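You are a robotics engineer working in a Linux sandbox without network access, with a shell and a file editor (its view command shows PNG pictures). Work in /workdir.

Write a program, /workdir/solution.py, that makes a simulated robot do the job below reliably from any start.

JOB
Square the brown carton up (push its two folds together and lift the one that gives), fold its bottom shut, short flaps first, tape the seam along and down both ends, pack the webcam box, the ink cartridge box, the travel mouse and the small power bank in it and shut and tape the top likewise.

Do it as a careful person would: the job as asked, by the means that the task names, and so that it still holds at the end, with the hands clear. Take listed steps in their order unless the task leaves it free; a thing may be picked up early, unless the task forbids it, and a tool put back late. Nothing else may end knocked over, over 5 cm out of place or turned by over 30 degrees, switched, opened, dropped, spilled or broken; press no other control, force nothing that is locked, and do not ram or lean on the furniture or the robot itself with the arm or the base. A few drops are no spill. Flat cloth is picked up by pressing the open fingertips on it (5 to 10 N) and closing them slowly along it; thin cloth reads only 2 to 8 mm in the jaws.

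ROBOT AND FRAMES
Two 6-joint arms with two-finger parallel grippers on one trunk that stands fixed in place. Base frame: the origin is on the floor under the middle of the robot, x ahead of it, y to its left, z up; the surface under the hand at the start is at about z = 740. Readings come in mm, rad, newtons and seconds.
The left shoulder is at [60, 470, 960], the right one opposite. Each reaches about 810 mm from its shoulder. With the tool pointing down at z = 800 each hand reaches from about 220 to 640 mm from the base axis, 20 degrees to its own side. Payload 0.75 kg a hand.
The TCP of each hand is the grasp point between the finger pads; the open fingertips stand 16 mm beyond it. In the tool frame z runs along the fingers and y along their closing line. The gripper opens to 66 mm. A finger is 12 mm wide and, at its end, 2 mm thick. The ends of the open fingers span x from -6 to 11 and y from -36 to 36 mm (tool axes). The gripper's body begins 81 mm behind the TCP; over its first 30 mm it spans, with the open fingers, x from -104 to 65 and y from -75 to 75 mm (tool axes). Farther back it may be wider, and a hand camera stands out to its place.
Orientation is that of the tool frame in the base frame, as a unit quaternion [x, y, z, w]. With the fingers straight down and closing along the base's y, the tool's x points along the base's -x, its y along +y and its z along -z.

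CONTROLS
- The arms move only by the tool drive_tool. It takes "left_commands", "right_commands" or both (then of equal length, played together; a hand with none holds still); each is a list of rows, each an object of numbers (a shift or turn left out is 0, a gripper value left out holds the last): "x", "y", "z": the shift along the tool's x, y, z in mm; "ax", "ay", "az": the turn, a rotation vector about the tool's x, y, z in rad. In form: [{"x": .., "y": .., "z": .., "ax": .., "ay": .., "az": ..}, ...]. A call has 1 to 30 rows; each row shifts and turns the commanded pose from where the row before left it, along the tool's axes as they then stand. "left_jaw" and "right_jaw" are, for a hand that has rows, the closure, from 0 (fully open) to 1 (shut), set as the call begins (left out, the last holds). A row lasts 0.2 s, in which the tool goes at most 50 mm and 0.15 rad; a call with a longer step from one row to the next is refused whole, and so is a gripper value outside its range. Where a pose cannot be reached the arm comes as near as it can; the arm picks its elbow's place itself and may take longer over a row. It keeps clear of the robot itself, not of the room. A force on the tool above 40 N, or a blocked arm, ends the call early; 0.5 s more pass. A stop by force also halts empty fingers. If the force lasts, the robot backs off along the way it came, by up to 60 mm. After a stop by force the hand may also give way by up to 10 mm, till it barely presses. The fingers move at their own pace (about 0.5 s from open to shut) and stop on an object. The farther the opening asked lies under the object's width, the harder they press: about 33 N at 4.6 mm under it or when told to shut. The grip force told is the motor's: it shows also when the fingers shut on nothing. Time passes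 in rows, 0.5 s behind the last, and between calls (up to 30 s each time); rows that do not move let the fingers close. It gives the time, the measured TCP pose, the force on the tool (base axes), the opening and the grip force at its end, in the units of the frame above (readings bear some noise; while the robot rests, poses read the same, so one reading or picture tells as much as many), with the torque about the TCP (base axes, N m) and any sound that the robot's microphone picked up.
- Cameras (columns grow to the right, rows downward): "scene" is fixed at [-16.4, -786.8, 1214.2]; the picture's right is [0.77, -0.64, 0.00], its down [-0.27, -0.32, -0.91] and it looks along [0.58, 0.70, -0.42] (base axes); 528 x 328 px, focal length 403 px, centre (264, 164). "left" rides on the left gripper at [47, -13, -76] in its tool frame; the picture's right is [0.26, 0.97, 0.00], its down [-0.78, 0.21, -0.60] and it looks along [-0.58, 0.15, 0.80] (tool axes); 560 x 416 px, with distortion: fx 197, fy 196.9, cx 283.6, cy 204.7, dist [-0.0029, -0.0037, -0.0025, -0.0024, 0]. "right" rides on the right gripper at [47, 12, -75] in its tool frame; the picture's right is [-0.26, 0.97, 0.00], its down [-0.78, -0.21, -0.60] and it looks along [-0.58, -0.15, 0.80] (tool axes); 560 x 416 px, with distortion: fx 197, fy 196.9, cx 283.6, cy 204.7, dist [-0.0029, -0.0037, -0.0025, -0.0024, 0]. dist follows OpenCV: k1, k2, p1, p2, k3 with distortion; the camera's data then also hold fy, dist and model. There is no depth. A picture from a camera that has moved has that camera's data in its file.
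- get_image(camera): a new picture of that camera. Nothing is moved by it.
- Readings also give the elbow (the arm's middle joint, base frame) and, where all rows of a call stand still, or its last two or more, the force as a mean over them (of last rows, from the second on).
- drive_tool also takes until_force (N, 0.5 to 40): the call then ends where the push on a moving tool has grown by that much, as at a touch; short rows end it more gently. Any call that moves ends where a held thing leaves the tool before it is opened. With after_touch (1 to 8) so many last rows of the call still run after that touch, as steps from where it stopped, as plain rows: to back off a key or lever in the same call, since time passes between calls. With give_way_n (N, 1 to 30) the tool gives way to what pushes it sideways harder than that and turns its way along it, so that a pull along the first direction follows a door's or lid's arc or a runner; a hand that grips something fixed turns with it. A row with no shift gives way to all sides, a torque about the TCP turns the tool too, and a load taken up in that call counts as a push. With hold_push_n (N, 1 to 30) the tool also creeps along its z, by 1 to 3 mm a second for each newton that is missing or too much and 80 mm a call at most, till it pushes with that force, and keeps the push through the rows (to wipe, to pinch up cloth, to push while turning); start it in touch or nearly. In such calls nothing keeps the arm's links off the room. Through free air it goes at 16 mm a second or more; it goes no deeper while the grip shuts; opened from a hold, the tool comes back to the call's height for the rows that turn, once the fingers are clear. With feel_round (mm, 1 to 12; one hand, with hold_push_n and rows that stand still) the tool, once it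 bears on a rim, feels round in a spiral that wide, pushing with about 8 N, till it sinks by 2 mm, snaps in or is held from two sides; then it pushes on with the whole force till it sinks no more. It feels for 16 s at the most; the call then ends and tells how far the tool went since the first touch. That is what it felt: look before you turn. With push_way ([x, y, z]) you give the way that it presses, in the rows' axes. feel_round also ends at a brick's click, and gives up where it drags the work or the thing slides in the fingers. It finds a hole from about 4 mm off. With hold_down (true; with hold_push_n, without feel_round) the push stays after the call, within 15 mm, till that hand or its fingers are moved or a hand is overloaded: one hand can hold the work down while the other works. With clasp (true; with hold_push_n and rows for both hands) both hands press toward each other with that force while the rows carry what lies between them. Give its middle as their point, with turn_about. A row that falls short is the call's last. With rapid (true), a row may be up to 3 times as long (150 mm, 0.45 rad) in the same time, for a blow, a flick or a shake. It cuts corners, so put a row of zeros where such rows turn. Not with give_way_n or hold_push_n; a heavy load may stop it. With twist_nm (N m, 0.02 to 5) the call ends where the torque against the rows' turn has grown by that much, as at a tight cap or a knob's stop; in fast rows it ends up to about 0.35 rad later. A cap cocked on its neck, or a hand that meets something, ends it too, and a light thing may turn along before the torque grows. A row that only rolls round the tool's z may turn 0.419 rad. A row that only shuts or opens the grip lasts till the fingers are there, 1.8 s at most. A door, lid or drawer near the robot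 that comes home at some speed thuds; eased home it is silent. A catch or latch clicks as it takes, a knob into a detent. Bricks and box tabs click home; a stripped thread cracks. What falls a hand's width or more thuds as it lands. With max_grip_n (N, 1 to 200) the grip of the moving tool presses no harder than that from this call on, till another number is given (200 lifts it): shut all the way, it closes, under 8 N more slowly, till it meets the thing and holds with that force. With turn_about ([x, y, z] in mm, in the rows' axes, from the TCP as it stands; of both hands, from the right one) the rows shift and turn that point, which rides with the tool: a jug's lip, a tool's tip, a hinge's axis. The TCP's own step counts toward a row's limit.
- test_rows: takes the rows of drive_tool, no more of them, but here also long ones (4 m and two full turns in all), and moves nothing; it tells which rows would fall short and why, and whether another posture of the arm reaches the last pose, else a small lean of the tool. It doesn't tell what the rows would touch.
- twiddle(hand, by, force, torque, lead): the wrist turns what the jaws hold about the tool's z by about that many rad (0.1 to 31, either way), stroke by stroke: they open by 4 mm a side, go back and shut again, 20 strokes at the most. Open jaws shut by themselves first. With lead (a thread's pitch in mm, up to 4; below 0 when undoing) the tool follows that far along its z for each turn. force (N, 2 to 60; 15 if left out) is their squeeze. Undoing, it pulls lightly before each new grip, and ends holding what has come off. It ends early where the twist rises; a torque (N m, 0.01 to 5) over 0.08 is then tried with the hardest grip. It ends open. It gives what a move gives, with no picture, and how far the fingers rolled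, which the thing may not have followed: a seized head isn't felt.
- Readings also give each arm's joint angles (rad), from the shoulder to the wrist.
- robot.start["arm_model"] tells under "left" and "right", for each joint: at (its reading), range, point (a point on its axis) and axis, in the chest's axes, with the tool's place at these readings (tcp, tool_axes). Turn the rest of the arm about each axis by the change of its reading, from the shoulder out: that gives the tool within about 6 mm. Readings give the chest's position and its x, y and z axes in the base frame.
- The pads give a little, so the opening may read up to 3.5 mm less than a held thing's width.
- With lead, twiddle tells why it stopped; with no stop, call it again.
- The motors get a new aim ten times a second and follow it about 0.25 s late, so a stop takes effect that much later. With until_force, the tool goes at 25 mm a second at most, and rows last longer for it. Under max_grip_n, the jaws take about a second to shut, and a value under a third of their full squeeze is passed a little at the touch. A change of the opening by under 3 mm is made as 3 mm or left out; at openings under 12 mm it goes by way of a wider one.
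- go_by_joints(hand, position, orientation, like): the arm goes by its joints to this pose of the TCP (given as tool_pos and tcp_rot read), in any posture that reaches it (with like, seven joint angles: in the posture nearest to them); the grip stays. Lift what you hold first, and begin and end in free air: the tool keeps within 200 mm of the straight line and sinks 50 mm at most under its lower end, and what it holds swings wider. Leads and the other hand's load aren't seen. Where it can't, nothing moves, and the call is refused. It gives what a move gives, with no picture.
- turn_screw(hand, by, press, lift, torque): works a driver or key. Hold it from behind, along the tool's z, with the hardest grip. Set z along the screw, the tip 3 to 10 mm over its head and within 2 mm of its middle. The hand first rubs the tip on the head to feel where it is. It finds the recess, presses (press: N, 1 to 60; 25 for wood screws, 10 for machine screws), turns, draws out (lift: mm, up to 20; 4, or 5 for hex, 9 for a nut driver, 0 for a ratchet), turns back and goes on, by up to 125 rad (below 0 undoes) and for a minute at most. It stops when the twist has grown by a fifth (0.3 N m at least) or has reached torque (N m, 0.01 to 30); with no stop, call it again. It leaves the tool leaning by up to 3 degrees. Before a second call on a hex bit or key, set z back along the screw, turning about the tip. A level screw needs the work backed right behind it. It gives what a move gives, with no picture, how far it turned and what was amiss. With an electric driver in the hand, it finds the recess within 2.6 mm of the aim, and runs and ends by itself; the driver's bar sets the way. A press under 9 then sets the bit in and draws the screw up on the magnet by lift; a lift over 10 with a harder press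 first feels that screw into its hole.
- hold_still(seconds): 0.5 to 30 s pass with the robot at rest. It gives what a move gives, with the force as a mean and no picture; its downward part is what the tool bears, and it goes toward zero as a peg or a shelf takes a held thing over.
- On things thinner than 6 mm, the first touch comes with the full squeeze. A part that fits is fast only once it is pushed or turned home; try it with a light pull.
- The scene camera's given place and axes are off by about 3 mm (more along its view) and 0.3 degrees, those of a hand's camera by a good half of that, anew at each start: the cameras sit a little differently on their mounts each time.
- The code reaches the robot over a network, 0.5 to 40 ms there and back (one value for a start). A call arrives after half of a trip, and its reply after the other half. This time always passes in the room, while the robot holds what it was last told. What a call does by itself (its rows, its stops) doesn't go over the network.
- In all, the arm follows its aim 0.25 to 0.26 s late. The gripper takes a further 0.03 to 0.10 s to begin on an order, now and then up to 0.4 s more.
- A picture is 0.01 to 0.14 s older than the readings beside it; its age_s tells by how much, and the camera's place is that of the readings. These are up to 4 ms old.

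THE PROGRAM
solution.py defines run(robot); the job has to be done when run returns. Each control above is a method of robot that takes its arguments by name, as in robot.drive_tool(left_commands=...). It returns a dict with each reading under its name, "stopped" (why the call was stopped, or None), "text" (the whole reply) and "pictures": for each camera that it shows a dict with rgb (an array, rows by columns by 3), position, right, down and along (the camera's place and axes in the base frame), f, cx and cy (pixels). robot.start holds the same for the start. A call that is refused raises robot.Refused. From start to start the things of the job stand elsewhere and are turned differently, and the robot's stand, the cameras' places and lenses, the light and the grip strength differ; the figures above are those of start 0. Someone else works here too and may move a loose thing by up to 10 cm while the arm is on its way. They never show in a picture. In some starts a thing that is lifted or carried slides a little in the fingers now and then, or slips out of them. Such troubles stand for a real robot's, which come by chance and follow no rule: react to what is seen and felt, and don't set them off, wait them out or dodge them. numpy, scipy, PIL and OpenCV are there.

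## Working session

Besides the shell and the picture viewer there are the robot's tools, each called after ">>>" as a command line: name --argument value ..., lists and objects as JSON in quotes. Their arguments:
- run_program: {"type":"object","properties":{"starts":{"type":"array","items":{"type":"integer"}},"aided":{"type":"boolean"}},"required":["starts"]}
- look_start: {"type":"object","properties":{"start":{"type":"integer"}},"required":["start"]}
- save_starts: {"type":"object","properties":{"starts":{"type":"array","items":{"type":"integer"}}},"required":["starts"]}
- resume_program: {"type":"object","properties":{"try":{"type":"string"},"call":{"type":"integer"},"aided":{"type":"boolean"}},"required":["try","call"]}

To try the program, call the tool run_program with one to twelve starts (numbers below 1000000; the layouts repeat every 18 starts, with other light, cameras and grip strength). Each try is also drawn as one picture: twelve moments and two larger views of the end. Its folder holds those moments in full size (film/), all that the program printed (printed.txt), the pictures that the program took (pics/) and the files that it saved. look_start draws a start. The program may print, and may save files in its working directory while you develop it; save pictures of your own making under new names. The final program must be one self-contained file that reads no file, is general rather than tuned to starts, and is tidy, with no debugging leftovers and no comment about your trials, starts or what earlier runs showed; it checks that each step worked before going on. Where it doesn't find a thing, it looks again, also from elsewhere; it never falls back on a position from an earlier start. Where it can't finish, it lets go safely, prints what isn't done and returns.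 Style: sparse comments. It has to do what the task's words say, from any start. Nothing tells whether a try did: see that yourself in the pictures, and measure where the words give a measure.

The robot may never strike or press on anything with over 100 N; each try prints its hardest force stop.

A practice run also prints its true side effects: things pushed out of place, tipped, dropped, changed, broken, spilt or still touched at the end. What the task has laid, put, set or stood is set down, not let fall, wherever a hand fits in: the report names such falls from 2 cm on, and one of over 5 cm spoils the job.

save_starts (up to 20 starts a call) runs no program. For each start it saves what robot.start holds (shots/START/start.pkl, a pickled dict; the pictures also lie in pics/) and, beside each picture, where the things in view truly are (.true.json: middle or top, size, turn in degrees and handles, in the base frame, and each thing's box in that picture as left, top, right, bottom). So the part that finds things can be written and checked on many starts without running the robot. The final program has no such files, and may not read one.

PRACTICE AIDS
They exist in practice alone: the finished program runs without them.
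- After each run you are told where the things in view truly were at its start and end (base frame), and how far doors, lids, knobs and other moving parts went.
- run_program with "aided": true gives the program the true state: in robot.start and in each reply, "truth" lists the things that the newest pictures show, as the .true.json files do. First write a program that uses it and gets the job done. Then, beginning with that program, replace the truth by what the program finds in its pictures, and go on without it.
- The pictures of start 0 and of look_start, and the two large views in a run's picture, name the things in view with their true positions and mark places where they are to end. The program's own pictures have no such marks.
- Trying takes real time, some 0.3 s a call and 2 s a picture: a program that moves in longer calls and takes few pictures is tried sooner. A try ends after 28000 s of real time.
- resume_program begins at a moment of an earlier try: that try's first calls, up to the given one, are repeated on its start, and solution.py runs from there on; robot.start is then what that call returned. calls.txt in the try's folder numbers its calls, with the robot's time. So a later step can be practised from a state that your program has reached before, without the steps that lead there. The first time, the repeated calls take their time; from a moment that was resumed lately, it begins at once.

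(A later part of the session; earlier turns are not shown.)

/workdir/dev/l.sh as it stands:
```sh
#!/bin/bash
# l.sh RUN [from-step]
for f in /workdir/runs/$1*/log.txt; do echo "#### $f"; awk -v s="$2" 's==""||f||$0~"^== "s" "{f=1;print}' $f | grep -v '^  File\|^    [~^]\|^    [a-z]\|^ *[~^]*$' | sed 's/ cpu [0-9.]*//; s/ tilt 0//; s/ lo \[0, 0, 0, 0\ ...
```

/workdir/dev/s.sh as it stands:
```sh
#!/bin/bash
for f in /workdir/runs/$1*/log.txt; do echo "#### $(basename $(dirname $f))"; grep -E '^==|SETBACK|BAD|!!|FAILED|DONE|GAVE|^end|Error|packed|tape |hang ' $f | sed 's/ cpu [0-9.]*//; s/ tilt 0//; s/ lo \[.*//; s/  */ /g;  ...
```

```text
Setback: stopped in row 3 (right hand): the force on the tool passed its limit at 45 N (the readings are from after the stop); the commanded pose is now the measured one

start 70: the program ran to its end; ended at 996 s after 752 calls; force stops 0; side effects: none; picture: runs/082_start70/film.png
truly, at the start (base frame, mm): webcam box middle [565.0, 74.0, 765.0], turned 14.0 degrees; brown carton inside top [381.0, -92.0, 818.0], turned -104.0 degrees; ink cartridge box middle [429.0, 208.0, 764.0], turned 50.0 degrees; travel mouse middle [450.0, 101.0, 756.0], turned -88.0 degrees; small power bank middle [301.0, 150.0, 751.0], turned -82.0 degrees; brown carton front bottom flap middle [338.0, -81.0, 742.0], turned to 0.0 degrees (shut 90.0, open 0.0); brown carton left bottom flap middle [350.0, -48.0, 748.0], turned to 0.0 degrees (shut 90.0, open 0.0); brown carton back bottom flap middle [301.0, -227.0, 751.0], turned to 0.0 degrees (shut 90.0, open 0.0); brown carton left wall middle [432.0, -69.0, 748.0], turned to 2.0 degrees (shut 90.0, open 0.0); brown carton back wall middle [387.0, -248.0, 751.0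], turned to 178.0 degrees (shut 90.0, open 0.0); brown carton left top flap middle [515.0, -90.0, 748.0], turned to 0.0 degrees (shut 90.0, open 0.0); brown carton front top flap middle [510.0, -125.0, 742.0], turned to 0.0 degrees (shut 90.0, open 0.0); brown carton back top flap middle [474.0, -270.0, 751.0], turned to 0.0 degrees (shut 90.0, open 0.0)
truly, at the end (base frame, mm): brown carton middle [400.0, 11.0, 792.0], turned -29.0 degrees; blue tape gun middle [446.0, -566.0, 769.0], turned -3.0 degrees; brown carton left top flap middle [301.0, -21.0, 839.0], turned to 90.0 degrees (shut 90.0, open 0.0); brown carton left wall middle [267.0, -4.0, 792.0], turned to 87.8 degrees (shut 90.0, open 0.0); brown carton front top flap middle [381.0, -23.0, 843.0], turned to 90.3 degrees (shut 90.0, open 0.0); black power plug middle [517.0, -759.0, 746.0], turned -90.0 degrees; black power lead middle [422.0, -790.0, 743.0]; brown carton back top flap middle [349.0, -93.0, 843.0], turned to 90.2 degrees (shut 90.0, open 0.0); brown carton right top flap middle [429.0, -95.0, 839.0], turned to 90.0 degrees (shut 90.0, open 0.0); brown carton back wall middle [330.0, -127.0, 792.0], turned to 92.2 degrees (shut 90.0, open 0.0); yellow network lead middle [387.0, -920.0, 743.0]
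truly, parts that move: brown carton front bottom flap turns from 90 (shut) to 0 (open) degrees: 0 at the start, -1.9 to 90.4 on the way, 90 at the end; brown carton left bottom flap turns from 90 (shut) to 0 (open) degrees: 0 at the start, 0 to 150.4 on the way, 89.7 at the end; brown carton back bottom flap turns from 90 (shut) to 0 (open) degrees: 0 at the start, -11.9 to 90.4 on the way, 90 at the end; brown carton left wall turns from 90 (shut) to 0 (open) degrees: 2 at the start, 2 to 135 on the way, 87.8 at the end; brown carton back wall turns from 90 (shut) to 0 (open) degrees: 178 at the start, 45 to 178 on the way, 92.2 at the end; brown carton left top flap turns from 90 (shut) to 0 (open) degrees: 0 at the start, 0 to 150.9 on the way, 90 at the end; brown carton front top flap turns from 90 (shut) to 0 (open) degrees: 0 at the start, -4.6 to 90.3 on the way, 90.3 at the end; brown carton back top flap turns from 90 (shut) to 0 (open) degrees: 0 at the start, -13.7 to 90.4 on the way, 90.2 at the end

start 71: the program ran to its end; ended at 983 s after 767 calls; force stops 0; side effects: none; picture: runs/082_start71/film.png
truly, at the start (base frame, mm): brown carton middle [430.0, -156.0, 742.0], turned -78.0 degrees; webcam box middle [330.0, 61.0, 765.0], turned -174.0 degrees; brown carton inside top [386.0, -166.0, 818.0], turned -78.0 degrees; ink cartridge box middle [507.0, 255.0, 764.0], turned 125.0 degrees; travel mouse middle [452.0, 78.0, 756.0], turned -115.0 degrees; small power bank middle [588.0, 127.0, 751.0], turned 7.0 degrees; brown carton left bottom flap middle [339.0, -140.0, 748.0], turned to 0.0 degrees (shut 90.0, open 0.0); brown carton left wall middle [422.0, -122.0, 748.0], turned to 2.0 degrees (shut 90.0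, open 0.0); brown carton front bottom flap middle [343.0, -175.0, 742.0], turned to 0.0 degrees (shut 90.0, open 0.0); brown carton left top flap middle [505.0, -104.0, 748.0], turned to 0.0 degrees (shut 90.0, open 0.0); brown carton front top flap middle [517.0, -138.0, 742.0], turned to 0.0 degrees (shut 90.0, open 0.0); brown carton back bottom flap middle [374.0, -321.0, 751.0], turned to 0.0 degrees (shut 90.0, open 0.0); brown carton back wall middle [461.0, -303.0, 751.0], turned to 178.0 degrees (shut 90.0, open 0.0); brown carton right bottom flap middle [385.0, -355.0, 744.0], turned to -0.0 degrees (shut 90.0, open 0.0); brown carton right wall middle [468.0, -337.0, 744.0], turned to 2.0 degrees (shut 90.0, open 0.0)
truly, at the end (base frame, mm): brown carton middle [396.0, 16.0, 792.0], turned -27.0 degrees; blue tape gun middle [549.0, -535.0, 769.0], turned -23.0 degrees; brown carton left top flap middle [297.0, -19.0, 839.0], turned to 90.0 degrees (shut 90.0, open 0.0); brown carton front top flap middle [378.0, -18.0, 843.0], turned to 90.3 degrees (shut 90.0, open 0.0); brown carton left wall middle [263.0, -3.0, 792.0], turned to 88.5 degrees (shut 90.0, open 0.0); black power plug middle [517.0, -759.0, 746.0], turned -90.0 degrees; brown carton back top flap middle [346.0, -88.0, 843.0], turned to 90.3 degrees (shut 90.0, open 0.0); black power lead middle [422.0, -790.0, 743.0]; black power plug middle [517.0, -821.0, 746.0], turned -90.0 degrees; brown carton back wall middle [329.0, -123.0, 792.0], turned to 91.5 degrees (shut 90.0, open 0.0); yellow network plug middle [518.0, -889.0, 746.0], turned -90.0 degrees
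truly, parts that move: brown carton left bottom flap turns from 90 (shut) to 0 (open) degrees: 0 at the start, 0 to 149.1 on the way, 89.7 at the end; brown carton left wall turns from 90 (shut) to 0 (open) degrees: 2 at the start, 2 to 135 on the way, 88.5 at the end; brown carton front bottom flap turns from 90 (shut) to 0 (open) degrees: 0 at the start, 0 to 90.4 on the way, 90 at the end; brown carton left top flap turns from 90 (shut) to 0 (open) degrees: 0 at the start, 0 to 149 on the way, 90 at the end; brown carton front top flap turns from 90 (shut) to 0 (open) degrees: 0 at the start, -1.5 to 90.4 on the way, 90.3 at the end; brown carton back bottom flap turns from 90 (shut) to 0 (open) degrees: 0 at the start, -12.3 to 90.4 on the way, 90 at the end; brown carton back wall turns from 90 (shut) to 0 (open) degrees: 178 at the start, 45 to 178 on the way, 91.5 at the end; brown carton right bottom flap turns from 90 (shut) to 0 (open) degrees: -0 at the start, -0 to 153.5 on the way, 89.7 at the end

start 65: the program ran to its end; ended at 1073 s after 823 calls; force stops 0; side effects: none; picture: runs/082_start65/film.png
truly, at the start (base frame, mm): brown carton middle [408.0, -230.0, 742.0], turned -118.0 degrees; webcam box middle [513.0, 82.0, 765.0], turned 99.0 degrees; brown carton inside top [369.0, -209.0, 818.0], turned -118.0 degrees; ink cartridge box middle [487.0, -62.0, 764.0], turned -168.0 degrees; travel mouse middle [402.0, 33.0, 756.0], turned -136.0 degrees; small power bank middle [303.0, 89.0, 751.0], turned 99.0 degrees; brown carton back wall middle [338.0, -362.0, 751.0], turned to 178.0 degrees (shut 90.0, open 0.0); brown carton back bottom flap middle [259.0, -321.0, 751.0], turned to 0.0 degrees (shut 90.0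, open 0.0); brown carton right wall middle [321.0, -394.0, 744.0], turned to 2.0 degrees (shut 90.0, open 0.0); brown carton right bottom flap middle [246.0, -354.0, 744.0], turned to -0.0 degrees (shut 90.0, open 0.0); brown carton back top flap middle [416.0, -404.0, 751.0], turned to 0.0 degrees (shut 90.0, open 0.0); brown carton front bottom flap middle [330.0, -188.0, 742.0], turned to 0.0 degrees (shut 90.0, open 0.0); brown carton right top flap middle [396.0, -433.0, 744.0], turned to -0.0 degrees (shut 90.0, open 0.0); brown carton left wall middle [424.0, -199.0, 748.0], turned to 2.0 degrees (shut 90.0, open 0.0); brown carton left bottom flap middle [349.0, -159.0, 748.0], turned to 0.0 degrees (shut 90.0, open 0.0); brown carton front top flap middle [487.0, -272.0, 742.0], turned to 0.0 degrees (shut 90.0, open 0.0)
truly, at the end (base frame, mm): brown carton middle [400.0, 6.0, 792.0], turned -30.0 degrees; blue tape gun middle [437.0, -561.0, 769.0], turned -5.0 degrees; brown carton left top flap middle [300.0, -24.0, 839.0], turned to 90.2 degrees (shut 90.0, open 0.0); brown carton left wall middle [266.0, -5.0, 792.0], turned to 88.2 degrees (shut 90.0, open 0.0); brown carton front top flap middle [381.0, -27.0, 843.0], turned to 90.3 degrees (shut 90.0, open 0.0); brown carton back top flap middle [346.0, -96.0, 843.0], turned to 90.3 degrees (shut 90.0, open 0.0); black power plug middle [467.0, -809.0, 746.0], turned -90.0 degrees; black power lead middle [372.0, -840.0, 743.0]; brown carton right top flap middle [426.0, -99.0, 839.0], turned to 90.0 degrees (shut 90.0, open 0.0); brown carton back wall middle [326.0, -129.0, 792.0], turned to 91.8 degrees (shut 90.0, open 0.0); black power plug middle [467.0, -871.0, 746.0], turned -90.0 degrees
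truly, parts that move: brown carton back wall turns from 90 (shut) to 0 (open) degrees: 178 at the start, 45 to 178 on the way, 91.8 at the end; brown carton back bottom flap turns from 90 (shut) to 0 (open) degrees: 0 at the start, -13 to 90.4 on the way, 90 at the end; brown carton right wall turns from 90 (shut) to 0 (open) degrees: 2 at the start, 2 to 135 on the way, 88.2 at the end; brown carton right bottom flap turns from 90 (shut) to 0 (open) degrees: -0 at the start, -0 to 153.1 on the way, 89.7 at the end; brown carton back top flap turns from 90 (shut) to 0 (open) degrees: 0 at the start, -13 to 90.4 on the way, 90.3 at the end; brown carton front bottom flap turns from 90 (shut) to 0 (open) degrees: 0 at the start, 0 to 90.4 on the way, 90 at the end; brown carton right top flap turns from 90 (shut) to 0 (open) degrees: -0 at the start, -0 to 98.1 on the way, 90 at the end; brown carton left wall turns from 90 (shut) to 0 (open) degrees: 2 at the start, 2 to 135 on the way, 88.2 at the end

start 56: the program ran to its end; ended at 814 s after 579 calls; force stops 0; side effects: none; picture: runs/082_start56/film.png
truly, at the start (base frame, mm): webcam box middle [545.0, 74.0, 765.0], turned -62.0 degrees; brown carton inside top [436.0, -98.0, 818.0], turned -105.0 degrees; ink cartridge box middle [310.0, -6.0, 764.0], turned -108.0 degrees; travel mouse middle [412.0, 89.0, 756.0], turned -114.0 degrees; small power bank middle [632.0, 205.0, 751.0], turned 37.0 degrees; brown carton back bottom flap middle [354.0, -231.0, 751.0], turned to 0.0 degrees (shut 90.0, open 0.0); brown carton front bottom flap middle [394.0, -86.0, 742.0], turned to 0.0 degrees (shut 90.0, open 0.0); brown carton left bottom flap middle [407.0, -53.0, 748.0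], turned to 0.0 degrees (shut 90.0, open 0.0); brown carton back wall middle [440.0, -254.0, 751.0], turned to 178.0 degrees (shut 90.0, open 0.0); brown carton left wall middle [489.0, -76.0, 748.0], turned to 2.0 degrees (shut 90.0, open 0.0); brown carton back top flap middle [525.0, -278.0, 751.0], turned to 0.0 degrees (shut 90.0, open 0.0); brown carton front top flap middle [565.0, -133.0, 742.0], turned to 0.0 degrees (shut 90.0, open 0.0); brown carton left top flap middle [571.0, -98.0, 748.0], turned to 0.0 degrees (shut 90.0, open 0.0)
truly, at the end (base frame, mm): brown carton middle [415.0, 43.0, 792.0], turned -32.0 degrees; webcam box middle [406.0, -71.0, 772.0], turned 56.0 degrees; brown carton inside top [374.0, -22.0, 748.0], turned -32.0 degrees; ink cartridge box middle [352.0, -32.0, 768.0], turned 59.0 degrees; travel mouse middle [412.0, -72.0, 814.0], turned -32.0 degrees; small power bank middle [578.0, 295.0, 762.0], turned 19.0 degrees; blue tape gun middle [485.0, -558.0, 769.0], turned 18.0 degrees; brown carton front top flap middle [414.0, 43.0, 881.0], turned to 1.1 degrees (shut 90.0, open 0.0); brown carton back top flap middle [338.0, -91.0, 881.0], turned to -0.9 degrees (shut 90.0, open 0.0); brown carton right top flap middle [472.0, -82.0, 877.0], turned to -0.0 degrees (shut 90.0, open 0.0); folded red t-shirt middle [470.0, 570.0, 771.0], turned -89.0 degrees; folded cream t-shirt middle [473.0, 574.0, 750.0], turned -91.0 degrees; brown carton back wall middle [338.0, -90.0, 792.0], turned to 91.9 degrees (shut 90.0, open 0.0); brown carton right wall middle [472.0, -82.0, 792.0], turned to 88.1 degrees (shut 90.0, open 0.0)
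truly, parts that move: brown carton back bottom flap turns from 90 (shut) to 0 (open) degrees: 0 at the start, -13.2 to 90.3 on the way, 90.1 at the end; brown carton front bottom flap turns from 90 (shut) to 0 (open) degrees: 0 at the start, -2.5 to 90.3 on the way, 90.2 at the end; brown carton left bottom flap turns from 90 (shut) to 0 (open) degrees: 0 at the start, 0 to 149.9 on the way, 89.9 at the end; brown carton back wall turns from 90 (shut) to 0 (open) degrees: 178 at the start, 45 to 178 on the way, 91.9 at the end; brown carton left wall turns from 90 (shut) to 0 (open) degrees: 2 at the start, 2 to 135 on the way, 88.1 at the end; brown carton back top flap turns from 90 (shut) to 0 (open) degrees: 0 at the start, -11.1 to 2.5 on the way, -0.9 at the end; brown carton front top flap turns from 90 (shut) to 0 (open) degrees: 0 at the start, -0.5 to 3.9 on the way, 1.1 at the end; brown carton left top flap turns from 90 (shut) to 0 (open) degrees: 0 at the start, 0 to 0 on the way, 0 at the end
Setback: stopped in row 6 (left hand): the held thing left the tool; the commanded pose is now the measured one
Setback: the small power bank is not found
Setback: the small power bank is not found
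Setback: the small power bank is not found

start 63: the program ran to its end; ended at 1031 s after 788 calls; force stops 1, the hardest at 40 N; side effects: none; picture: runs/082_start63/film.png
truly, at the start (base frame, mm): brown carton middle [445.0, -114.0, 742.0], turned -84.0 degrees; webcam box middle [624.0, 112.0, 765.0], turned 43.0 degrees; brown carton inside top [401.0, -119.0, 818.0], turned -84.0 degrees; ink cartridge box middle [500.0, 212.0, 764.0], turned -132.0 degrees; travel mouse middle [437.0, 47.0, 756.0], turned -103.0 degrees; small power bank middle [329.0, 204.0, 751.0], turned 124.0 degrees; brown carton back bottom flap middle [373.0, -273.0, 751.0], turned to 0.0 degrees (shut 90.0, open 0.0); brown carton front bottom flap middle [357.0, -124.0, 742.0], turned to 0.0 degrees (shut 90.0, open 0.0); brown carton left bottom flap middle [357.0, -89.0, 748.0], turned to 0.0 degrees (shut 90.0, open 0.0); brown carton back wall middle [461.0, -263.0, 751.0], turned to 178.0 degrees (shut 90.0, open 0.0); brown carton left wall middle [442.0, -80.0, 748.0], turned to 2.0 degrees (shut 90.0, open 0.0); brown carton right bottom flap middle [381.0, -307.0, 744.0], turned to -0.0 degrees (shut 90.0, open 0.0); brown carton right wall middle [465.0, -299.0, 744.0], turned to 2.0 degrees (shut 90.0, open 0.0); brown carton back top flap middle [550.0, -254.0, 751.0], turned to 0.0 degrees (shut 90.0, open 0.0); brown carton front top flap middle [534.0, -105.0, 742.0], turned to 0.0 degrees (shut 90.0, open 0.0); brown carton left top flap middle [526.0, -70.0, 748.0], turned to 0.0 degrees (shut 90.0, open 0.0)
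truly, at the end (base frame, mm): brown carton middle [414.0, -4.0, 792.0], turned -29.0 degrees; blue tape gun middle [461.0, -539.0, 769.0], turned 9.0 degrees; brown carton left top flap middle [314.0, -36.0, 839.0], turned to 90.0 degrees (shut 90.0, open 0.0); brown carton front top flap middle [395.0, -38.0, 843.0], turned to 90.3 degrees (shut 90.0, open 0.0); brown carton left wall middle [281.0, -19.0, 792.0], turned to 88.4 degrees (shut 90.0, open 0.0); black power plug middle [517.0, -759.0, 746.0], turned -90.0 degrees; black power lead middle [423.0, -790.0, 743.0]; brown carton back top flap middle [362.0, -107.0, 843.0], turned to 90.3 degrees (shut 90.0, open 0.0); black power plug middle [517.0, -821.0, 746.0], turned -90.0 degrees; brown carton right top flap middle [443.0, -109.0, 839.0], turned to 90.0 degrees (shut 90.0, open 0.0); brown carton back wall middle [343.0, -141.0, 792.0], turned to 91.6 degrees (shut 90.0, open 0.0); yellow network plug middle [519.0, -889.0, 746.0], turned -90.0 degrees; brown carton back bottom flap middle [362.0, -107.0, 742.0], turned to 90.0 degrees (shut 90.0, open 0.0)
truly, parts that move: brown carton back bottom flap turns from 90 (shut) to 0 (open) degrees: 0 at the start, -12.3 to 90.4 on the way, 90 at the end; brown carton front bottom flap turns from 90 (shut) to 0 (open) degrees: 0 at the start, 0 to 90.4 on the way, 90 at the end; brown carton left bottom flap turns from 90 (shut) to 0 (open) degrees: 0 at the start, 0 to 148.8 on the way, 89.7 at the end; brown carton back wall turns from 90 (shut) to 0 (open) degrees: 178 at the start, 45 to 178 on the way, 91.6 at the end; brown carton left wall turns from 90 (shut) to 0 (open) degrees: 2 at the start, 2 to 135 on the way, 88.4 at the end; brown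 carton right bottom flap turns from 90 (shut) to 0 (open) degrees: -0 at the start, -0 to 151.2 on the way, 89.7 at the end; brown carton right wall turns from 90 (shut) to 0 (open) degrees: 2 at the start, 2 to 135 on the way, 88.4 at the end; brown carton back top flap turns from 90 (shut) to 0 (open) degrees: 0 at the start, -12.5 to 90.3 on the way, 90.3 at the end
Setback: stopped in row 5 (right hand): the force on the tool passed its limit at 40 N (the readings are from after the stop); the commanded pose is now the measured one

start 61: the program ran to its end; ended at 931 s after 737 calls; force stops 0; side effects: none; picture: runs/082_start61/film.png
truly, at the start (base frame, mm): brown carton middle [470.0, -44.0, 742.0], turned -96.0 degrees; webcam box middle [548.0, 160.0, 765.0], turned -37.0 degrees; brown carton inside top [425.0, -39.0, 818.0], turned -96.0 degrees; ink cartridge box middle [429.0, 163.0, 764.0], turned -134.0 degrees; travel mouse middle [310.0, 121.0, 756.0], turned -16.0 degrees; small power bank middle [394.0, 287.0, 751.0], turned 59.0 degrees; brown carton front bottom flap middle [381.0, -35.0, 742.0], turned to 0.0 degrees (shut 90.0, open 0.0); brown carton left bottom flap middle [389.0, 0.0, 748.0], turned to 0.0 degrees (shut 90.0, open 0.0); brown carton back bottom flap middle [366.0, -184.0, 751.0], turned to 0.0 degrees (shut 90.0, open 0.0); brown carton left wall middle [473.0, -9.0, 748.0], turned to 2.0 degrees (shut 90.0, open 0.0); brown carton back wall middle [454.0, -193.0, 751.0], turned to 178.0 degrees (shut 90.0, open 0.0); brown carton left top flap middle [558.0, -18.0, 748.0], turned to 0.0 degrees (shut 90.0, open 0.0); brown carton front top flap middle [558.0, -53.0, 742.0], turned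 to 0.0 degrees (shut 90.0, open 0.0); brown carton back top flap middle [542.0, -202.0, 751.0], turned to 0.0 degrees (shut 90.0, open 0.0)
truly, at the end (base frame, mm): brown carton middle [382.0, 7.0, 792.0], turned -27.0 degrees; blue tape gun middle [530.0, -399.0, 769.0], turned -8.0 degrees; brown carton left top flap middle [284.0, -28.0, 839.0], turned to 90.0 degrees (shut 90.0, open 0.0); brown carton front top flap middle [365.0, -27.0, 843.0], turned to 90.3 degrees (shut 90.0, open 0.0); brown carton left wall middle [250.0, -12.0, 792.0], turned to 88.2 degrees (shut 90.0, open 0.0); black power plug middle [517.0, -659.0, 746.0], turned -90.0 degrees; brown carton back top flap middle [334.0, -98.0, 843.0], turned to 90.2 degrees (shut 90.0, open 0.0); black power lead middle [423.0, -690.0, 743.0]; brown carton right top flap middle [415.0, -97.0, 839.0], turned to 90.0 degrees (shut 90.0, open 0.0); brown carton right wall middle [449.0, -114.0, 792.0], turned to 88.2 degrees (shut 90.0, open 0.0); black power plug middle [517.0, -721.0, 746.0], turned -90.0 degrees; brown carton back wall middle [317.0, -132.0, 792.0], turned to 91.8 degrees (shut 90.0, open 0.0); yellow network plug middle [519.0, -789.0, 746.0], turned -90.0 degrees
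truly, parts that move: brown carton front bottom flap turns from 90 (shut) to 0 (open) degrees: 0 at the start, -5.8 to 90.4 on the way, 90 at the end; brown carton left bottom flap turns from 90 (shut) to 0 (open) degrees: 0 at the start, 0 to 150.6 on the way, 89.7 at the end; brown carton back bottom flap turns from 90 (shut) to 0 (open) degrees: 0 at the start, -11.2 to 90.4 on the way, 90 at the end; brown carton left wall turns from 90 (shut) to 0 (open) degrees: 2 at the start, 2 to 135 on the way, 88.2 at the end; brown carton back wall turns from 90 (shut) to 0 (open) degrees: 178 at the start, 45 to 178 on the way, 91.8 at the end; brown carton left top flap turns from 90 (shut) to 0 (open) degrees: 0 at the start, 0 to 148.2 on the way, 90 at the end; brown carton front top flap turns from 90 (shut) to 0 (open) degrees: 0 at the start, -1.2 to 90.3 on the way, 90.3 at the end; brown carton back top flap turns from 90 (shut) to 0 (open) degrees: 0 at the start, -12.5 to 90.3 on the way, 90.2 at the end
```

```bash
cd /workdir; dev/s.sh 082
```

```text
#### 082_start55
 [survey 0] [clear 29] [square 109] [stand 151] [close 168] [seal 280]
 304 410s hang piv 53 [29. 2. -6.] F 32.3
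 !! 332 437.9 ['heard: rip,rip']
 !! 364 472.0 ['heard: snap']
 379 504s tape [40,212,60] [tip 383] [stand2 403] [pack 419]
 459 620s packed ink ca True ([-17.0,-14.0,26.0],0)
 483 656s packed webcam True ([52.0,-21.0,30.0],0)
 507 692s packed travel True ([52.0,-21.0,72.0],0)
 533 729s packed small True ([-11.0,-20.0,61.0],0) [close2 533] [seal2 656]
 679 878s hang piv 48 [37. 2. -9.] F 32.5
 !! 738 939.4 ['heard: snap']
 753 970s tape [40,212,104] [tidy 757]
DONE [351.2 -53.5 792.5] yaw -29.0 sh 89 up [90,90,90,90]
end call 761
#### 082_start56
 [survey 0] [clear 29]
 !! 105 187.9 stopped in row 6 (left hand): the held thing left the tool; the commanded pose is now the []
 105 188s SETBACK stopped in row 6 (left hand): the held thing left the tool; the commanded pose i @ clear_table:1158 park:1148 pick:1108 [square 124]
 BAD err [ 1.9 13.1 -2. ] -1.4 true [406.4 -16.6 818.5] yaw -90.1 sh 88 up [0,0,0,0]
 BAD err [ 0.1 10. -1.5] 0.2 true [408.7 -64.3 818.5] yaw -92.7 sh 85 up [0,0,0,0] [stand 166] [close 184] [seal 284]
 309 426s hang piv 51 [36. 0. -6.] F 30.5
 !! 337 453.8 ['heard: rip,rip']
 !! 378 496.4 ['heard: snap']
 391 526s tape [36,212,68] [tip 395] [stand2 415] [pack 432]
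 458 623s packed ink ca True ([-16.0,-20.0,26.0],0)
 482 661s packed webcam True ([50.0,-25.0,30.0],0)
 506 697s packed travel True ([56.0,-23.0,72.0],0)
 522 726s SETBACK the small power bank is not found @ pack:1200 stow:1169 park:1148 pick:1092 search_item:1023
 540 755s SETBACK the small power bank is not found @ pack:1200 stow:1168 search_item:1023
 558 782s SETBACK the small power bank is not found @ pack:1200 stow:1168 search_item:1023
 576 810s SETBACK the small power bank is not found @ pack:1200 stow:1168 search_item:1023
end call 579
#### 082_start57
 [survey 0] [clear 29] [square 142] [stand 193] [close 210] [seal 315]
 340 480s hang piv 52 [36. 3. -1.] F 33.1
 !! 373 512.3 ['heard: rip,rip']
 !! 415 552.4 ['heard: snap']
 428 562s SETBACK the tape does not take @ shut:1832 seal:2031 seal:1773 tape_near_end:1727 tries:1668
 450 604s tape [36,212,4]
 BAD err [-1.7 -2. 0.1] -0.7 true [412.4 -70. 866.4] yaw -29.5 sh 91 up [91,92,90,90] [seal 462]
 486 655s hang piv 49 [36. 3. -5.] F 32.0
 !! 508 675.1 ['heard: rip,rip']
 !! 519 687.5 ['heard: rip,rip']
 !! 569 735.6 ['heard: snap']
 583 746s SETBACK the tape does not take @ shut:1832 seal:2031 seal:1773 tape_near_end:1727 tries:1668
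 605 788s tape [36,212,4]
 BAD err [-1.8 -2.1 0.1] -0.5 true [412.9 -66.9 866.4] yaw -29.9 sh 92 up [91,92,90,90] [seal 616]
 642 840s hang piv 49 [36. 3. -6.] F 32.6
 !! 720 914.1 ['heard: snap']
 729 921s SETBACK the tape does not take @ shut:1832 seal:2031 seal:1773 tape_near_end:1727 tries:1668
 752 963s tape [40,212,4] [seal 763]
 788 1014s hang piv 50 [36. 4. -4.] F 32.4
 !! 809 1033.2 ['heard: rip,rip']
 !! 819 1044.6 ['heard: rip,rip']
 !! 866 1090.0 ['heard: snap']
 880 1100s SETBACK the tape does not take @ shut:1832 seal:2031 seal:1773 tape_near_end:1727 tries:1668
 902 1143s tape [36,212,4] [seal 913]
 938 1194s hang piv 51 [37. 3. 0.] F 32.1
 !! 963 1219.3 ['heard: rip,rip']
 !! 993 1253.7 ['heard: snap']
 1008 1284s tape [36,212,64] [tip 1012] [stand2 1032] [pack 1048]
 1072 1378s packed ink ca True ([-17.0,-17.0,26.0],0)
 1105 1434s packed webcam True ([53.0,-24.0,30.0],0)
 1131 1472s packed travel True ([60.0,-21.0,72.0],0)
 1155 1510s packed small True ([-11.0,-15.0,61.0],0) [close2 1155] [seal2 1273]
 1299 1662s hang piv 50 [36. 3. -4.] F 32.7
 !! 1332 1695.6 ['heard: rip,rip']
 !! 1363 1728.1 ['heard: snap']
 1378 1758s tape [40,212,108] [tidy 1382]
DONE [383.9 -53.2 792.5] yaw -29.2 tilt 4 sh 88 up [90,90,90,90]
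end call 1386
#### 082_start60
 [survey 0] [clear 29] [square 111] [stand 153] [close 171] [seal 279]
 304 403s hang piv 43 [40. 7. 0.] F 24.7
 !! 332 432.6 ['heard: rip,rip']
 !! 365 468.4 ['heard: snap']
 379 498s tape [56,212,48] [tip 383] [stand2 404] [pack 422]
 448 598s packed ink ca True ([-13.0,-23.0,26.0],0)
 474 637s packed webcam True ([55.0,-26.0,30.0],0)
 500 676s packed travel True ([61.0,-26.0,72.0],0)
 526 714s packed small True ([-8.0,-25.0,61.0],0) [close2 526] [seal2 636]
 660 854s hang piv 53 [31. 7. -2.] F 24.8
 760 944s SETBACK the tape does not take @ shut:1832 seal:2031 seal:1773 tape_near_end:1727 tries:1668
 !! 764 947.4 ['heard: snap']
 !! 765 949.7 stopped in row 10 (right hand): the arm was blocked; the commanded pose is now the measure []
 BAD err [ 6.3 -8.8 0.1] -0.5 true [376.7 -68.1 792.3] yaw -28.3 sh 88 up [90,90,90,90]
 783 989s tape [32,212,16]
 BAD err [ 4.3 -6.9 0.1] -0.7 true [376.7 -68.1 792.3] yaw -28.3 sh 88 up [90,90,90,90] [seal2 795]
 819 1036s hang piv 48 [40. 7. -3.] F 25.1
 !! 889 1107.5 ['heard: snap']
 904 1138s tape [48,212,68] [tidy 908]
DONE [376.9 -71. 792.5] yaw -26.9 tilt 3 sh 88 up [90,90,90,90]
end call 912
#### 082_start61
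 [survey 0] [clear 29] [square 88]
 BAD err [ 1.6 8.9 -1.4] -0.2 true [398.5 -69.4 818.5] yaw -89.8 sh 85 up [0,0,0,0] [stand 130] [close 147] [seal 275]
 298 396s hang piv 47 [36. 2. -9.] F 29.6
 !! 364 463.0 ['heard: snap']
 377 487s tape [40,212,64] [tip 381] [stand2 401] [pack 417]
 441 581s packed ink ca True ([-15.0,-22.0,26.0],0)
 467 620s packed webcam True ([49.0,-25.0,30.0],0)
 492 659s packed travel True ([54.0,-23.0,72.0],0)
 517 696s packed small True ([-14.0,-25.0,61.0],0) [close2 517] [seal2 625]
 651 836s hang piv 48 [38. 2. -9.] F 29.7
 !! 683 868.2 ['heard: rip,rip']
 !! 716 900.6 ['heard: snap']
 729 924s tape [40,212,108] [tidy 733]
DONE [349.6 -61.5 792.5] yaw -26.7 tilt 1 sh 88 up [90,90,90,90]
end call 737
#### 082_start63
 [survey 0] [clear 29] [square 137]
 !! 153 257.4 stopped in row 5 (right hand): the force on the tool passed its limit at 40 N (the reading []
 153 257s SETBACK stopped in row 5 (right hand): the force on the tool passed its limit at 40 N (t @ square_up:1307 pop:1255 [stand 196] [close 213] [seal 317]
 342 482s hang piv 49 [35. 1. -9.] F 33.0
 !! 402 545.3 ['heard: snap']
 416 575s tape [64,212,40] [tip 420] [stand2 440] [pack 458]
 482 671s packed ink ca True ([-11.0,-14.0,26.0],0)
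 506 709s packed webcam True ([53.0,-16.0,30.0],0)
 531 746s packed travel True ([51.0,-17.0,72.0],0)
 557 782s packed small True ([-9.0,-16.0,61.0],0) [close2 557] [seal2 680]
 703 931s hang piv 46 [ 34. 0. -11.] F 32.4
 !! 766 994.4 ['heard: snap']
 780 1024s tape [100,212,112] [tidy 784]
DONE [376.4 -70.8 792.5] yaw -28.2 tilt 1 sh 88 up [90,90,90,90]
end call 788
#### 082_start65
 [survey 0] [clear 29] [square 118] [stand 175] [close 193] [seal 327]
 354 491s hang piv 50 [34. -6. -5.] F 32.8
 !! 386 522.9 ['heard: rip,rip']
 !! 425 564.8 ['heard: snap']
 440 596s tape [36,212,56] [tip 444] [stand2 465] [pack 481]
 507 694s packed ink ca True ([-17.0,-19.0,26.0],0)
 532 732s packed webcam True ([54.0,-28.0,30.0],0)
 556 768s packed travel True ([55.0,-23.0,72.0],0)
 582 806s packed small True ([-13.0,-21.0,61.0],0) [close2 582] [seal2 694]
 719 952s hang piv 51 [32. -6. -4.] F 32.0
 !! 759 993.4 ['heard: rip,rip']
 !! 799 1033.4 ['heard: snap']
 815 1066s tape [36,212,104] [tidy 819]
DONE [362.9 -60. 792.5] yaw -30.0 tilt 1 sh 88 up [90,90,90,90]
end call 823
#### 082_start66
 [survey 0] [clear 29] [square 88] [stand 130] [close 147] [seal 250]
 276 376s hang piv 52 [34. -2. -5.] F 32.5
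 !! 346 447.4 ['heard: snap']
 360 479s tape [60,212,60] [tip 364] [stand2 384]
 !! 395 530.5 ["left hand out of reach,approached as far as the arm can: row 1 (row 1: the arm can't take that pose"] [pack 401]
 427 576s packed ink ca True ([-12.0,-16.0,26.0],0)
 452 613s packed webcam True ([57.0,-24.0,30.0],0)
 486 666s packed travel True ([57.0,-25.0,72.0],0)
 !! 502 685.2 stopped in row 5 (left hand): the held thing left the tool; the commanded pose is now the []
 502 685s SETBACK stopped in row 5 (left hand): the held thing left the tool; the commanded pose i @ pack:1200 stow:1170 pick:1108
 542 743s packed small True ([-11.0,-17.0,61.0],0) [close2 542] [seal2 650]
 674 883s hang piv 50 [35. -2. -7.] F 32.2
 !! 738 946.5 ['heard: snap']
 752 977s tape [76,212,16]
 BAD err [-0.5 -1.2 0.1] 0.0 true [373.3 -67. 792.3] yaw -28.2 sh 88 up [90,90,90,90] [seal2 763]
 790 1027s hang piv 48 [35. -2. -8.] F 32.0
 !! 852 1089.7 ['heard: snap']
 !! 859 1107.9 stopped in row 10 (right hand): the held thing left the tool; the commanded pose is now th []
 859 1108s SETBACK stopped in row 10 (right hand): the held thing left the tool; the commanded pose @ shut:1832 seal:2031 seal:1774 return_gun:1758
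 872 1130s tape [80,212,20]
 BAD err [-0.3 -1. 0.1] 0.2 true [375.2 -71. 792.3] yaw -28.2 sh 88 up [90,90,90,90] [seal2 884]
 907 1177s hang piv 53 [33. -2. -3.] F 32.5
 !! 946 1215.2 ['heard: rip,rip']
 !! 986 1254.6 ['heard: snap']
 1000 1286s tape [88,212,84] [tidy 1004]
DONE [371.8 -69.2 792.5] yaw -28.3 tilt 3 sh 88 up [90,90,90,90]
end call 1008
#### 082_start68
 [survey 0] [clear 29] [square 120]
 !! 127 209.8 stopped in row 3 (right hand): the force on the tool passed its limit at 40 N (the reading []
 127 210s SETBACK stopped in row 3 (right hand): the force on the tool passed its limit at 40 N (t @ square_up:1306 drag:1232
 !! 160 261.8 stopped in row 5 (right hand): the force on the tool passed its limit at 40 N (the reading []
 160 262s SETBACK stopped in row 5 (right hand): the force on the tool passed its limit at 40 N (t @ square_up:1307 pop:1255
 BAD err [ 3.3 9.7 -1.5] -0.1 true [384. -63.3 818.5] yaw -88.5 sh 86 up [0,0,0,0] [stand 214] [close 232] [seal 327]
 351 484s hang piv 43 [39. 3. -7.] F 23.3
 !! 411 545.5 ['heard: snap']
 426 575s tape [60,212,56] [tip 430] [stand2 451] [pack 467]
 508 691s packed ink ca True ([-15.0,-15.0,25.0],1)
 534 728s packed webcam True ([51.0,-21.0,30.0],2)
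 560 767s packed travel True ([52.0,-22.0,71.0],2)
 585 804s packed small True ([-16.0,-17.0,60.0],1) [close2 585]
 635 848s SETBACK a flap is caught @ shut:1831 close:1514 close_packed:1487 fold_short_flaps:1431 bend:1419
 BAD err [ 4.9 -1.3 -2.4] -0.1 true [350.9 -55.8 794.8] yaw -28.4 tilt 2 sh 88 up [65,55,-1,0]
 !! 651 875.8 stopped in row 3 (right hand): the force on the tool passed its limit at 45 N (the reading []
 651 876s SETBACK stopped in row 3 (right hand): the force on the tool passed its limit at 45 N (t @ shut:1831 close:1514 close_packed:1487 fold_short_flaps:1431 bend:140
 BAD err [ 4.7 -1.5 -2.2] 0.2 true [350.6 -56.1 794.6] yaw -29.1 tilt 2 sh 88 up [65,56,-1,0]
 !! 695 917.3 stopped in row 6 (right hand): the force on the tool passed its limit at 51 N (the reading []
 695 917s SETBACK stopped in row 6 (right hand): the force on the tool passed its limit at 51 N (t @ shut:1831 close:1514 close_packed:1487 fold_short_flaps:1431 bend:142
end call 698
#### 082_start69
 [survey 0] [clear 29] [square 94] [stand 136] [close 154] [seal 253]
 278 377s hang piv 46 [37. -2. -7.] F 31.6
 !! 337 438.2 ['heard: snap']
 350 468s tape [44,212,56] [tip 354] [stand2 375]
 !! 387 520.2 ["left hand out of reach,approached as far as the arm can: row 1 (row 1: the arm can't take that pose"] [pack 393]
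 419 567s packed ink ca True ([-12.0,-26.0,26.0],0)
 445 607s packed webcam True ([52.0,-16.0,30.0],0)
 471 644s packed travel True ([47.0,-19.0,72.0],0)
 497 681s packed small True ([-11.0,-20.0,61.0],0) [close2 497] [seal2 608]
 635 827s hang piv 47 [ 36. -1. -10.] F 31.5
 !! 672 863.7 ['heard: rip,rip']
 !! 675 865.9 ['heard: rip,rip']
 !! 705 897.8 ['heard: snap']
 718 927s tape [68,212,108] [tidy 722]
DONE [367. -63.4 792.5] yaw -29.3 tilt 1 sh 89 up [90,90,90,90]
end call 726
#### 082_start70
 [survey 0] [clear 29] [square 118]
 BAD err [-5.4 9.4 -1.5] -0.0 true [403.3 -72.9 818.5] yaw -88.8 sh 85 up [0,0,0,0] [stand 160]
 BAD err [-4.9 9.5 -1.5] -0.3 true [403.3 -72.9 818.5] yaw -88.8 sh 85 up [0,0,0,0] [close 178] [seal 279]
 303 425s hang piv 50 [31. -5. -4.] F 32.3
 !! 363 490.0 ['heard: snap']
 378 522s tape [52,212,60] [tip 382] [stand2 402] [pack 418]
 442 618s packed ink ca True ([-17.0,-18.0,26.0],0)
 467 657s packed webcam True ([50.0,-20.0,30.0],0)
 491 694s packed travel True ([53.0,-20.0,72.0],0)
 516 733s packed small True ([-16.0,-18.0,61.0],0) [close2 516] [seal2 634]
 660 885s hang piv 51 [32. -5. -3.] F 32.5
 !! 728 955.1 ['heard: snap']
 744 988s tape [80,212,96] [tidy 748]
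DONE [364. -56.1 792.5] yaw -28.9 tilt 1 sh 88 up [90,90,90,90]
end call 752
#### 082_start71
 [survey 0] [clear 29] [square 101] [stand 143] [close 161] [seal 251]
 275 379s hang piv 47 [36. 1. -9.] F 24.3
 !! 313 416.1 ['heard: rip,rip']
 !! 346 451.0 ['heard: snap']
 359 475s tape [56,212,64] [tip 363] [stand2 383] [pack 401]
 426 571s packed ink ca True ([-16.0,-20.0,26.0],0)
 452 608s packed webcam True ([53.0,-22.0,30.0],0)
 477 645s packed travel True ([52.0,-25.0,72.0],0)
 502 682s packed small True ([-14.0,-24.0,61.0],0) [close2 502] [seal2 617]
 642 823s hang piv 5 [44. 1. -2.] F 24.0
 672 876s hang piv 47 [38. 1. -9.] F 19.3
 !! 707 910.9 ['heard: rip,rip']
 !! 746 950.5 ['heard: snap']
 759 976s tape [80,212,104] [tidy 763]
DONE [362. -52.4 792.5] yaw -26.6 tilt 1 sh 88 up [90,90,90,90]
end call 767
```

```bash
cd /workdir
dev/l.sh 082_start57 seal | grep -v '^ b ' | awk '$1>=375 && $1<=428' | cut -c1-170;  dev/l.sh 082_start60 seal2 | grep -v '^ b ' | awk '$1>=700 && $1<=760' | cut -c1-170; dev/l.sh 082_start66 seal2 | grep -v '^ b ' | awk '$1>=705 && $1<=740' | cut -c1-170
```

```text
 375 512s gun q 0.56 seen [-22. -4. 11.] was [-22. 3. 12.] piv 50/48 lean 2 side -2  err true [-24. -3. 12.] box [-2. -7.] -0.3
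 376 515s roll [-100,12,0,[0,-15]] rip [-83. 1. 11.] op 21.7
 377 516s roll [-122.0,12,0,[0,-15]] - [-119. -1. 8.] op 21.7  err true [-89. 1. 12.] box [ 22. -16.] -0.1
 382 522s gun q 0.57 seen [-135. -19. 9.] was [-145. 1. 11.] piv 48/43 lean 80 side -2  err true [-150. -4. 5.] box [-1. -6.] 0.4
 389 531s roll [-124,-14,80,[10.0,0.0]] - [-108. -2. -21.] op 21.7  err true [-125. 16. -26.] box [-2. -3.] 0.2
 391 533s roll [-124,-35.0,80,[10.0,0.0]] - [-107. 1. -28.] op 21.7  err true [-125. 20. -32.] box [-2. -4.] -0.1
 397 536s gun q 0.52 seen [-145. -1. -35.] was [-144. -2. -35.] piv 43/43 lean 80 side 5  err true [-161. 18. -37.] box [-2. -5.] -0.8
 399 539s roll [-124,-14,80,[12.0,0.0]] - [-108. -1. -19.] op 21.7  err true [-124. 17. -25.] box [-2. -5.] -0.7
 401 540s roll [-124,-35.0,80,[12.0,0.0]] - [-105. 0. -33.] op 22.0  err true [-125. 16. -42.] box [-5. -6.] -1.0
 406 543s gun q 0.54 seen [-144. -9. -37.] was [-148. -2. -36.] piv 43/41 lean 80 side 1  err true [-164. 18. -42.] box [-2. -6.] -1.4
 410 549s roll [-124,-14,80,[13.0,0.0]] - [-102. -1. -5.] op 22.0  err true [-124. 30. -15.] box [1. 0.] -1.5
 412 550s roll [-124,-35.0,80,[13.0,0.0]] - [-99. 1. -20.] op 22.4  err true [-123. 22. -34.] box [1. 0.] -1.4
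 417 552s gun q 0.51 seen [-136. -28. -39.] was [-144. 2. -37.] piv 41/34 lean 80 side -5  err true [-169. 23. -48.] box [2. 1.] -0.6
 420 557s roll [-124,-14,80,[14.0,0.0]] - [-89. -3. -3.] op 22.4  err true [-124. 32. -17.] box [ -5. -11.] -0.5
 422 558s roll [-124,-35.0,80,[14.0,0.0]] - [-87. -0. -18.] op 22.4  err true [-125. 32. -32.] box [ -5. -11.] -0.5
 428 562s gun q 0.48 seen [-148. -2. -35.] was [-144. 2. -36.] piv 34/33 lean 80 side 2  err true [-182. 32. -46.] box [ -5. -12.] 0.0
 428 562s SETBACK the tape does not take @ shut:1832 seal:2031 seal:1773 tape_near_end:1727 tries:1668
 702 893s gun q 0.46 seen [44. 4. 36.] was [44. 1. 33.] piv 51/51 lean 0 side 5  err true [41. 5. 39.] box [ 3. -7.] -0.1
 706 897s roll [35,12,0,[0,-15]] - [41. 5. 9.] op 21.8
 707 900s roll [-39,12,0,[0,-15]] rip [-29. 7. 10.] op 22.0
 709 900s gun q 0.47 seen [-29. -0. 8.] was [-29. 7. 10.] piv 51/50 lean 1 side -1  err true [-33. 4. 12.] box [ 3. -7.] -0.7
 710 902s roll [-100,12,0,[0,-15]] rip [-88. 4. 8.] op 22.0
 711 903s roll [-117.0,12,0,[0,-15]] rip [-107. 2. 8.] op 21.8
 715 908s gun q 0.50 seen [-135. -18. 3.] was [-145. 2. 8.] piv 50/45 lean 68 side -2  err true [-147. 3. 0.] box [ 3. -8.] -0.0
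 722 917s roll [-124,-14,68,[7.0,0.0]] - [-107. -2. -19.] op 22.8  err true [-125. 19. -32.] box [ 3. -7.] -0.9
 724 918s roll [-124,-28.0,68,[7.0,0.0]] - [-106. -1. -27.] op 23.0  err true [-126. 22. -42.] box [ 2. -7.] -1.0
 729 921s gun q 0.43 seen [-140. -22. -33.] was [-147. -1. -30.] piv 45/40 lean 67 side -0  err true [-165. 24. -43.] box [ 4. -7.] -1.2
 733 926s roll [-124,-14,68,[8.0,0.0]] - [-100. 0. -8.] op 23.0  err true [-128. 43. -22.] box [ 3. -7.] -0.8
 735 927s roll [-124,-28.0,68,[8.0,0.0]] - [-99. 0. -19.] op 23.0  err true [-127. 44. -33.] box [ 3. -7.] -1.0
 740 929s gun q 0.49 seen [-146. 4. -29.] was [-144. 2. -30.] piv 40/41 lean 68 side 4  err true [-173. 44. -39.] box [ 3. -7.] -0.4
 742 932s roll [-124,-14,68,[10.0,0.0]] - [-102. -2. -18.] op 23.2  err true [-125. 42. -33.] box [ 6. -1.] -0.4
 744 933s roll [-124,-28.0,68,[10.0,0.0]] - [-99. -1. -28.] op 23.5  err true [-125. 39. -47.] box [ 6. -1.] -0.5
 749 936s gun q 0.39 seen [-139. -13. -31.] was [-143. 2. -29.] piv 41/37 lean 68 side 1  err true [-170. 42. -45.] box [ 6. -1.] -0.6
 753 940s roll [-124,-14,68,[12.0,0.0]] - [-94. -0. 5.] op 23.5  err true [-126. 39. -14.] box [ -1. -14.] -0.4
 755 942s roll [-124,-28.0,68,[12.0,0.0]] - [-93. -1. -6.] op 23.5  err true [-127. 35. -26.] box [ -1. -14.] -0.5
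 760 944s gun q 0.38 seen [-144. -4. -31.] was [-145. 2. -31.] piv 37/36 lean 67 side 2  err true [-177. 42. -44.] box [ 0. -14.] -0.5
 760 944s SETBACK the tape does not take @ shut:1832 seal:2031 seal:1773 tape_near_end:1727 tries:1668
 706 913s gun q 0.58 seen [-24. 2. 12.] was [-24. 3. 11.] piv 47/46 lean 2 side -1  err true [-25. 3. 12.] box [-2. -1.] 0.7
 707 915s roll [-100,12,0,[0,-15]] rip [-83. 3. 13.] op 21.6
 708 916s roll [-122.0,12,0,[0,-15]] rip [-122. -11. -2.] op 21.6  err true [-124. -10. -2.] box [-2. -0.] 0.4
 714 922s gun q 0.50 seen [-154. -1. 7.] was [-155. -0. 8.] piv 46/46 lean 64 side 3  err true [-151. 2. 7.] box [ 1. -2.] 0.1
 721 932s roll [-124,-14,64,[6.0,0.0]] rip [-119. -4. -24.] op 22.1  err true [-124. -5. -32.] box [-1. -1.] 0.2
 723 933s roll [-124,-26.0,64,[6.0,0.0]] - [-118. -2. -26.] op 22.1  err true [-124. -4. -35.] box [-2. -1.] 0.1
 728 935s gun q 0.42 seen [-142. -5. -27.] was [-141. 1. -27.] piv 46/44 lean 64 side 0  err true [-149. -1. -35.] box [-3. -1.] 0.1
 732 940s roll [-124,-28,64,[7.0,0.0]] - [-117. -1. -25.] op 22.4  err true [-123. 1. -34.] box [-3. -1.] 0.1
 734 941s roll [-124,-38.0,64,[7.0,0.0]] - [-117. -0. -28.] op 22.4  err true [-124. 2. -37.] box [-3. -1.] 0.1
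```

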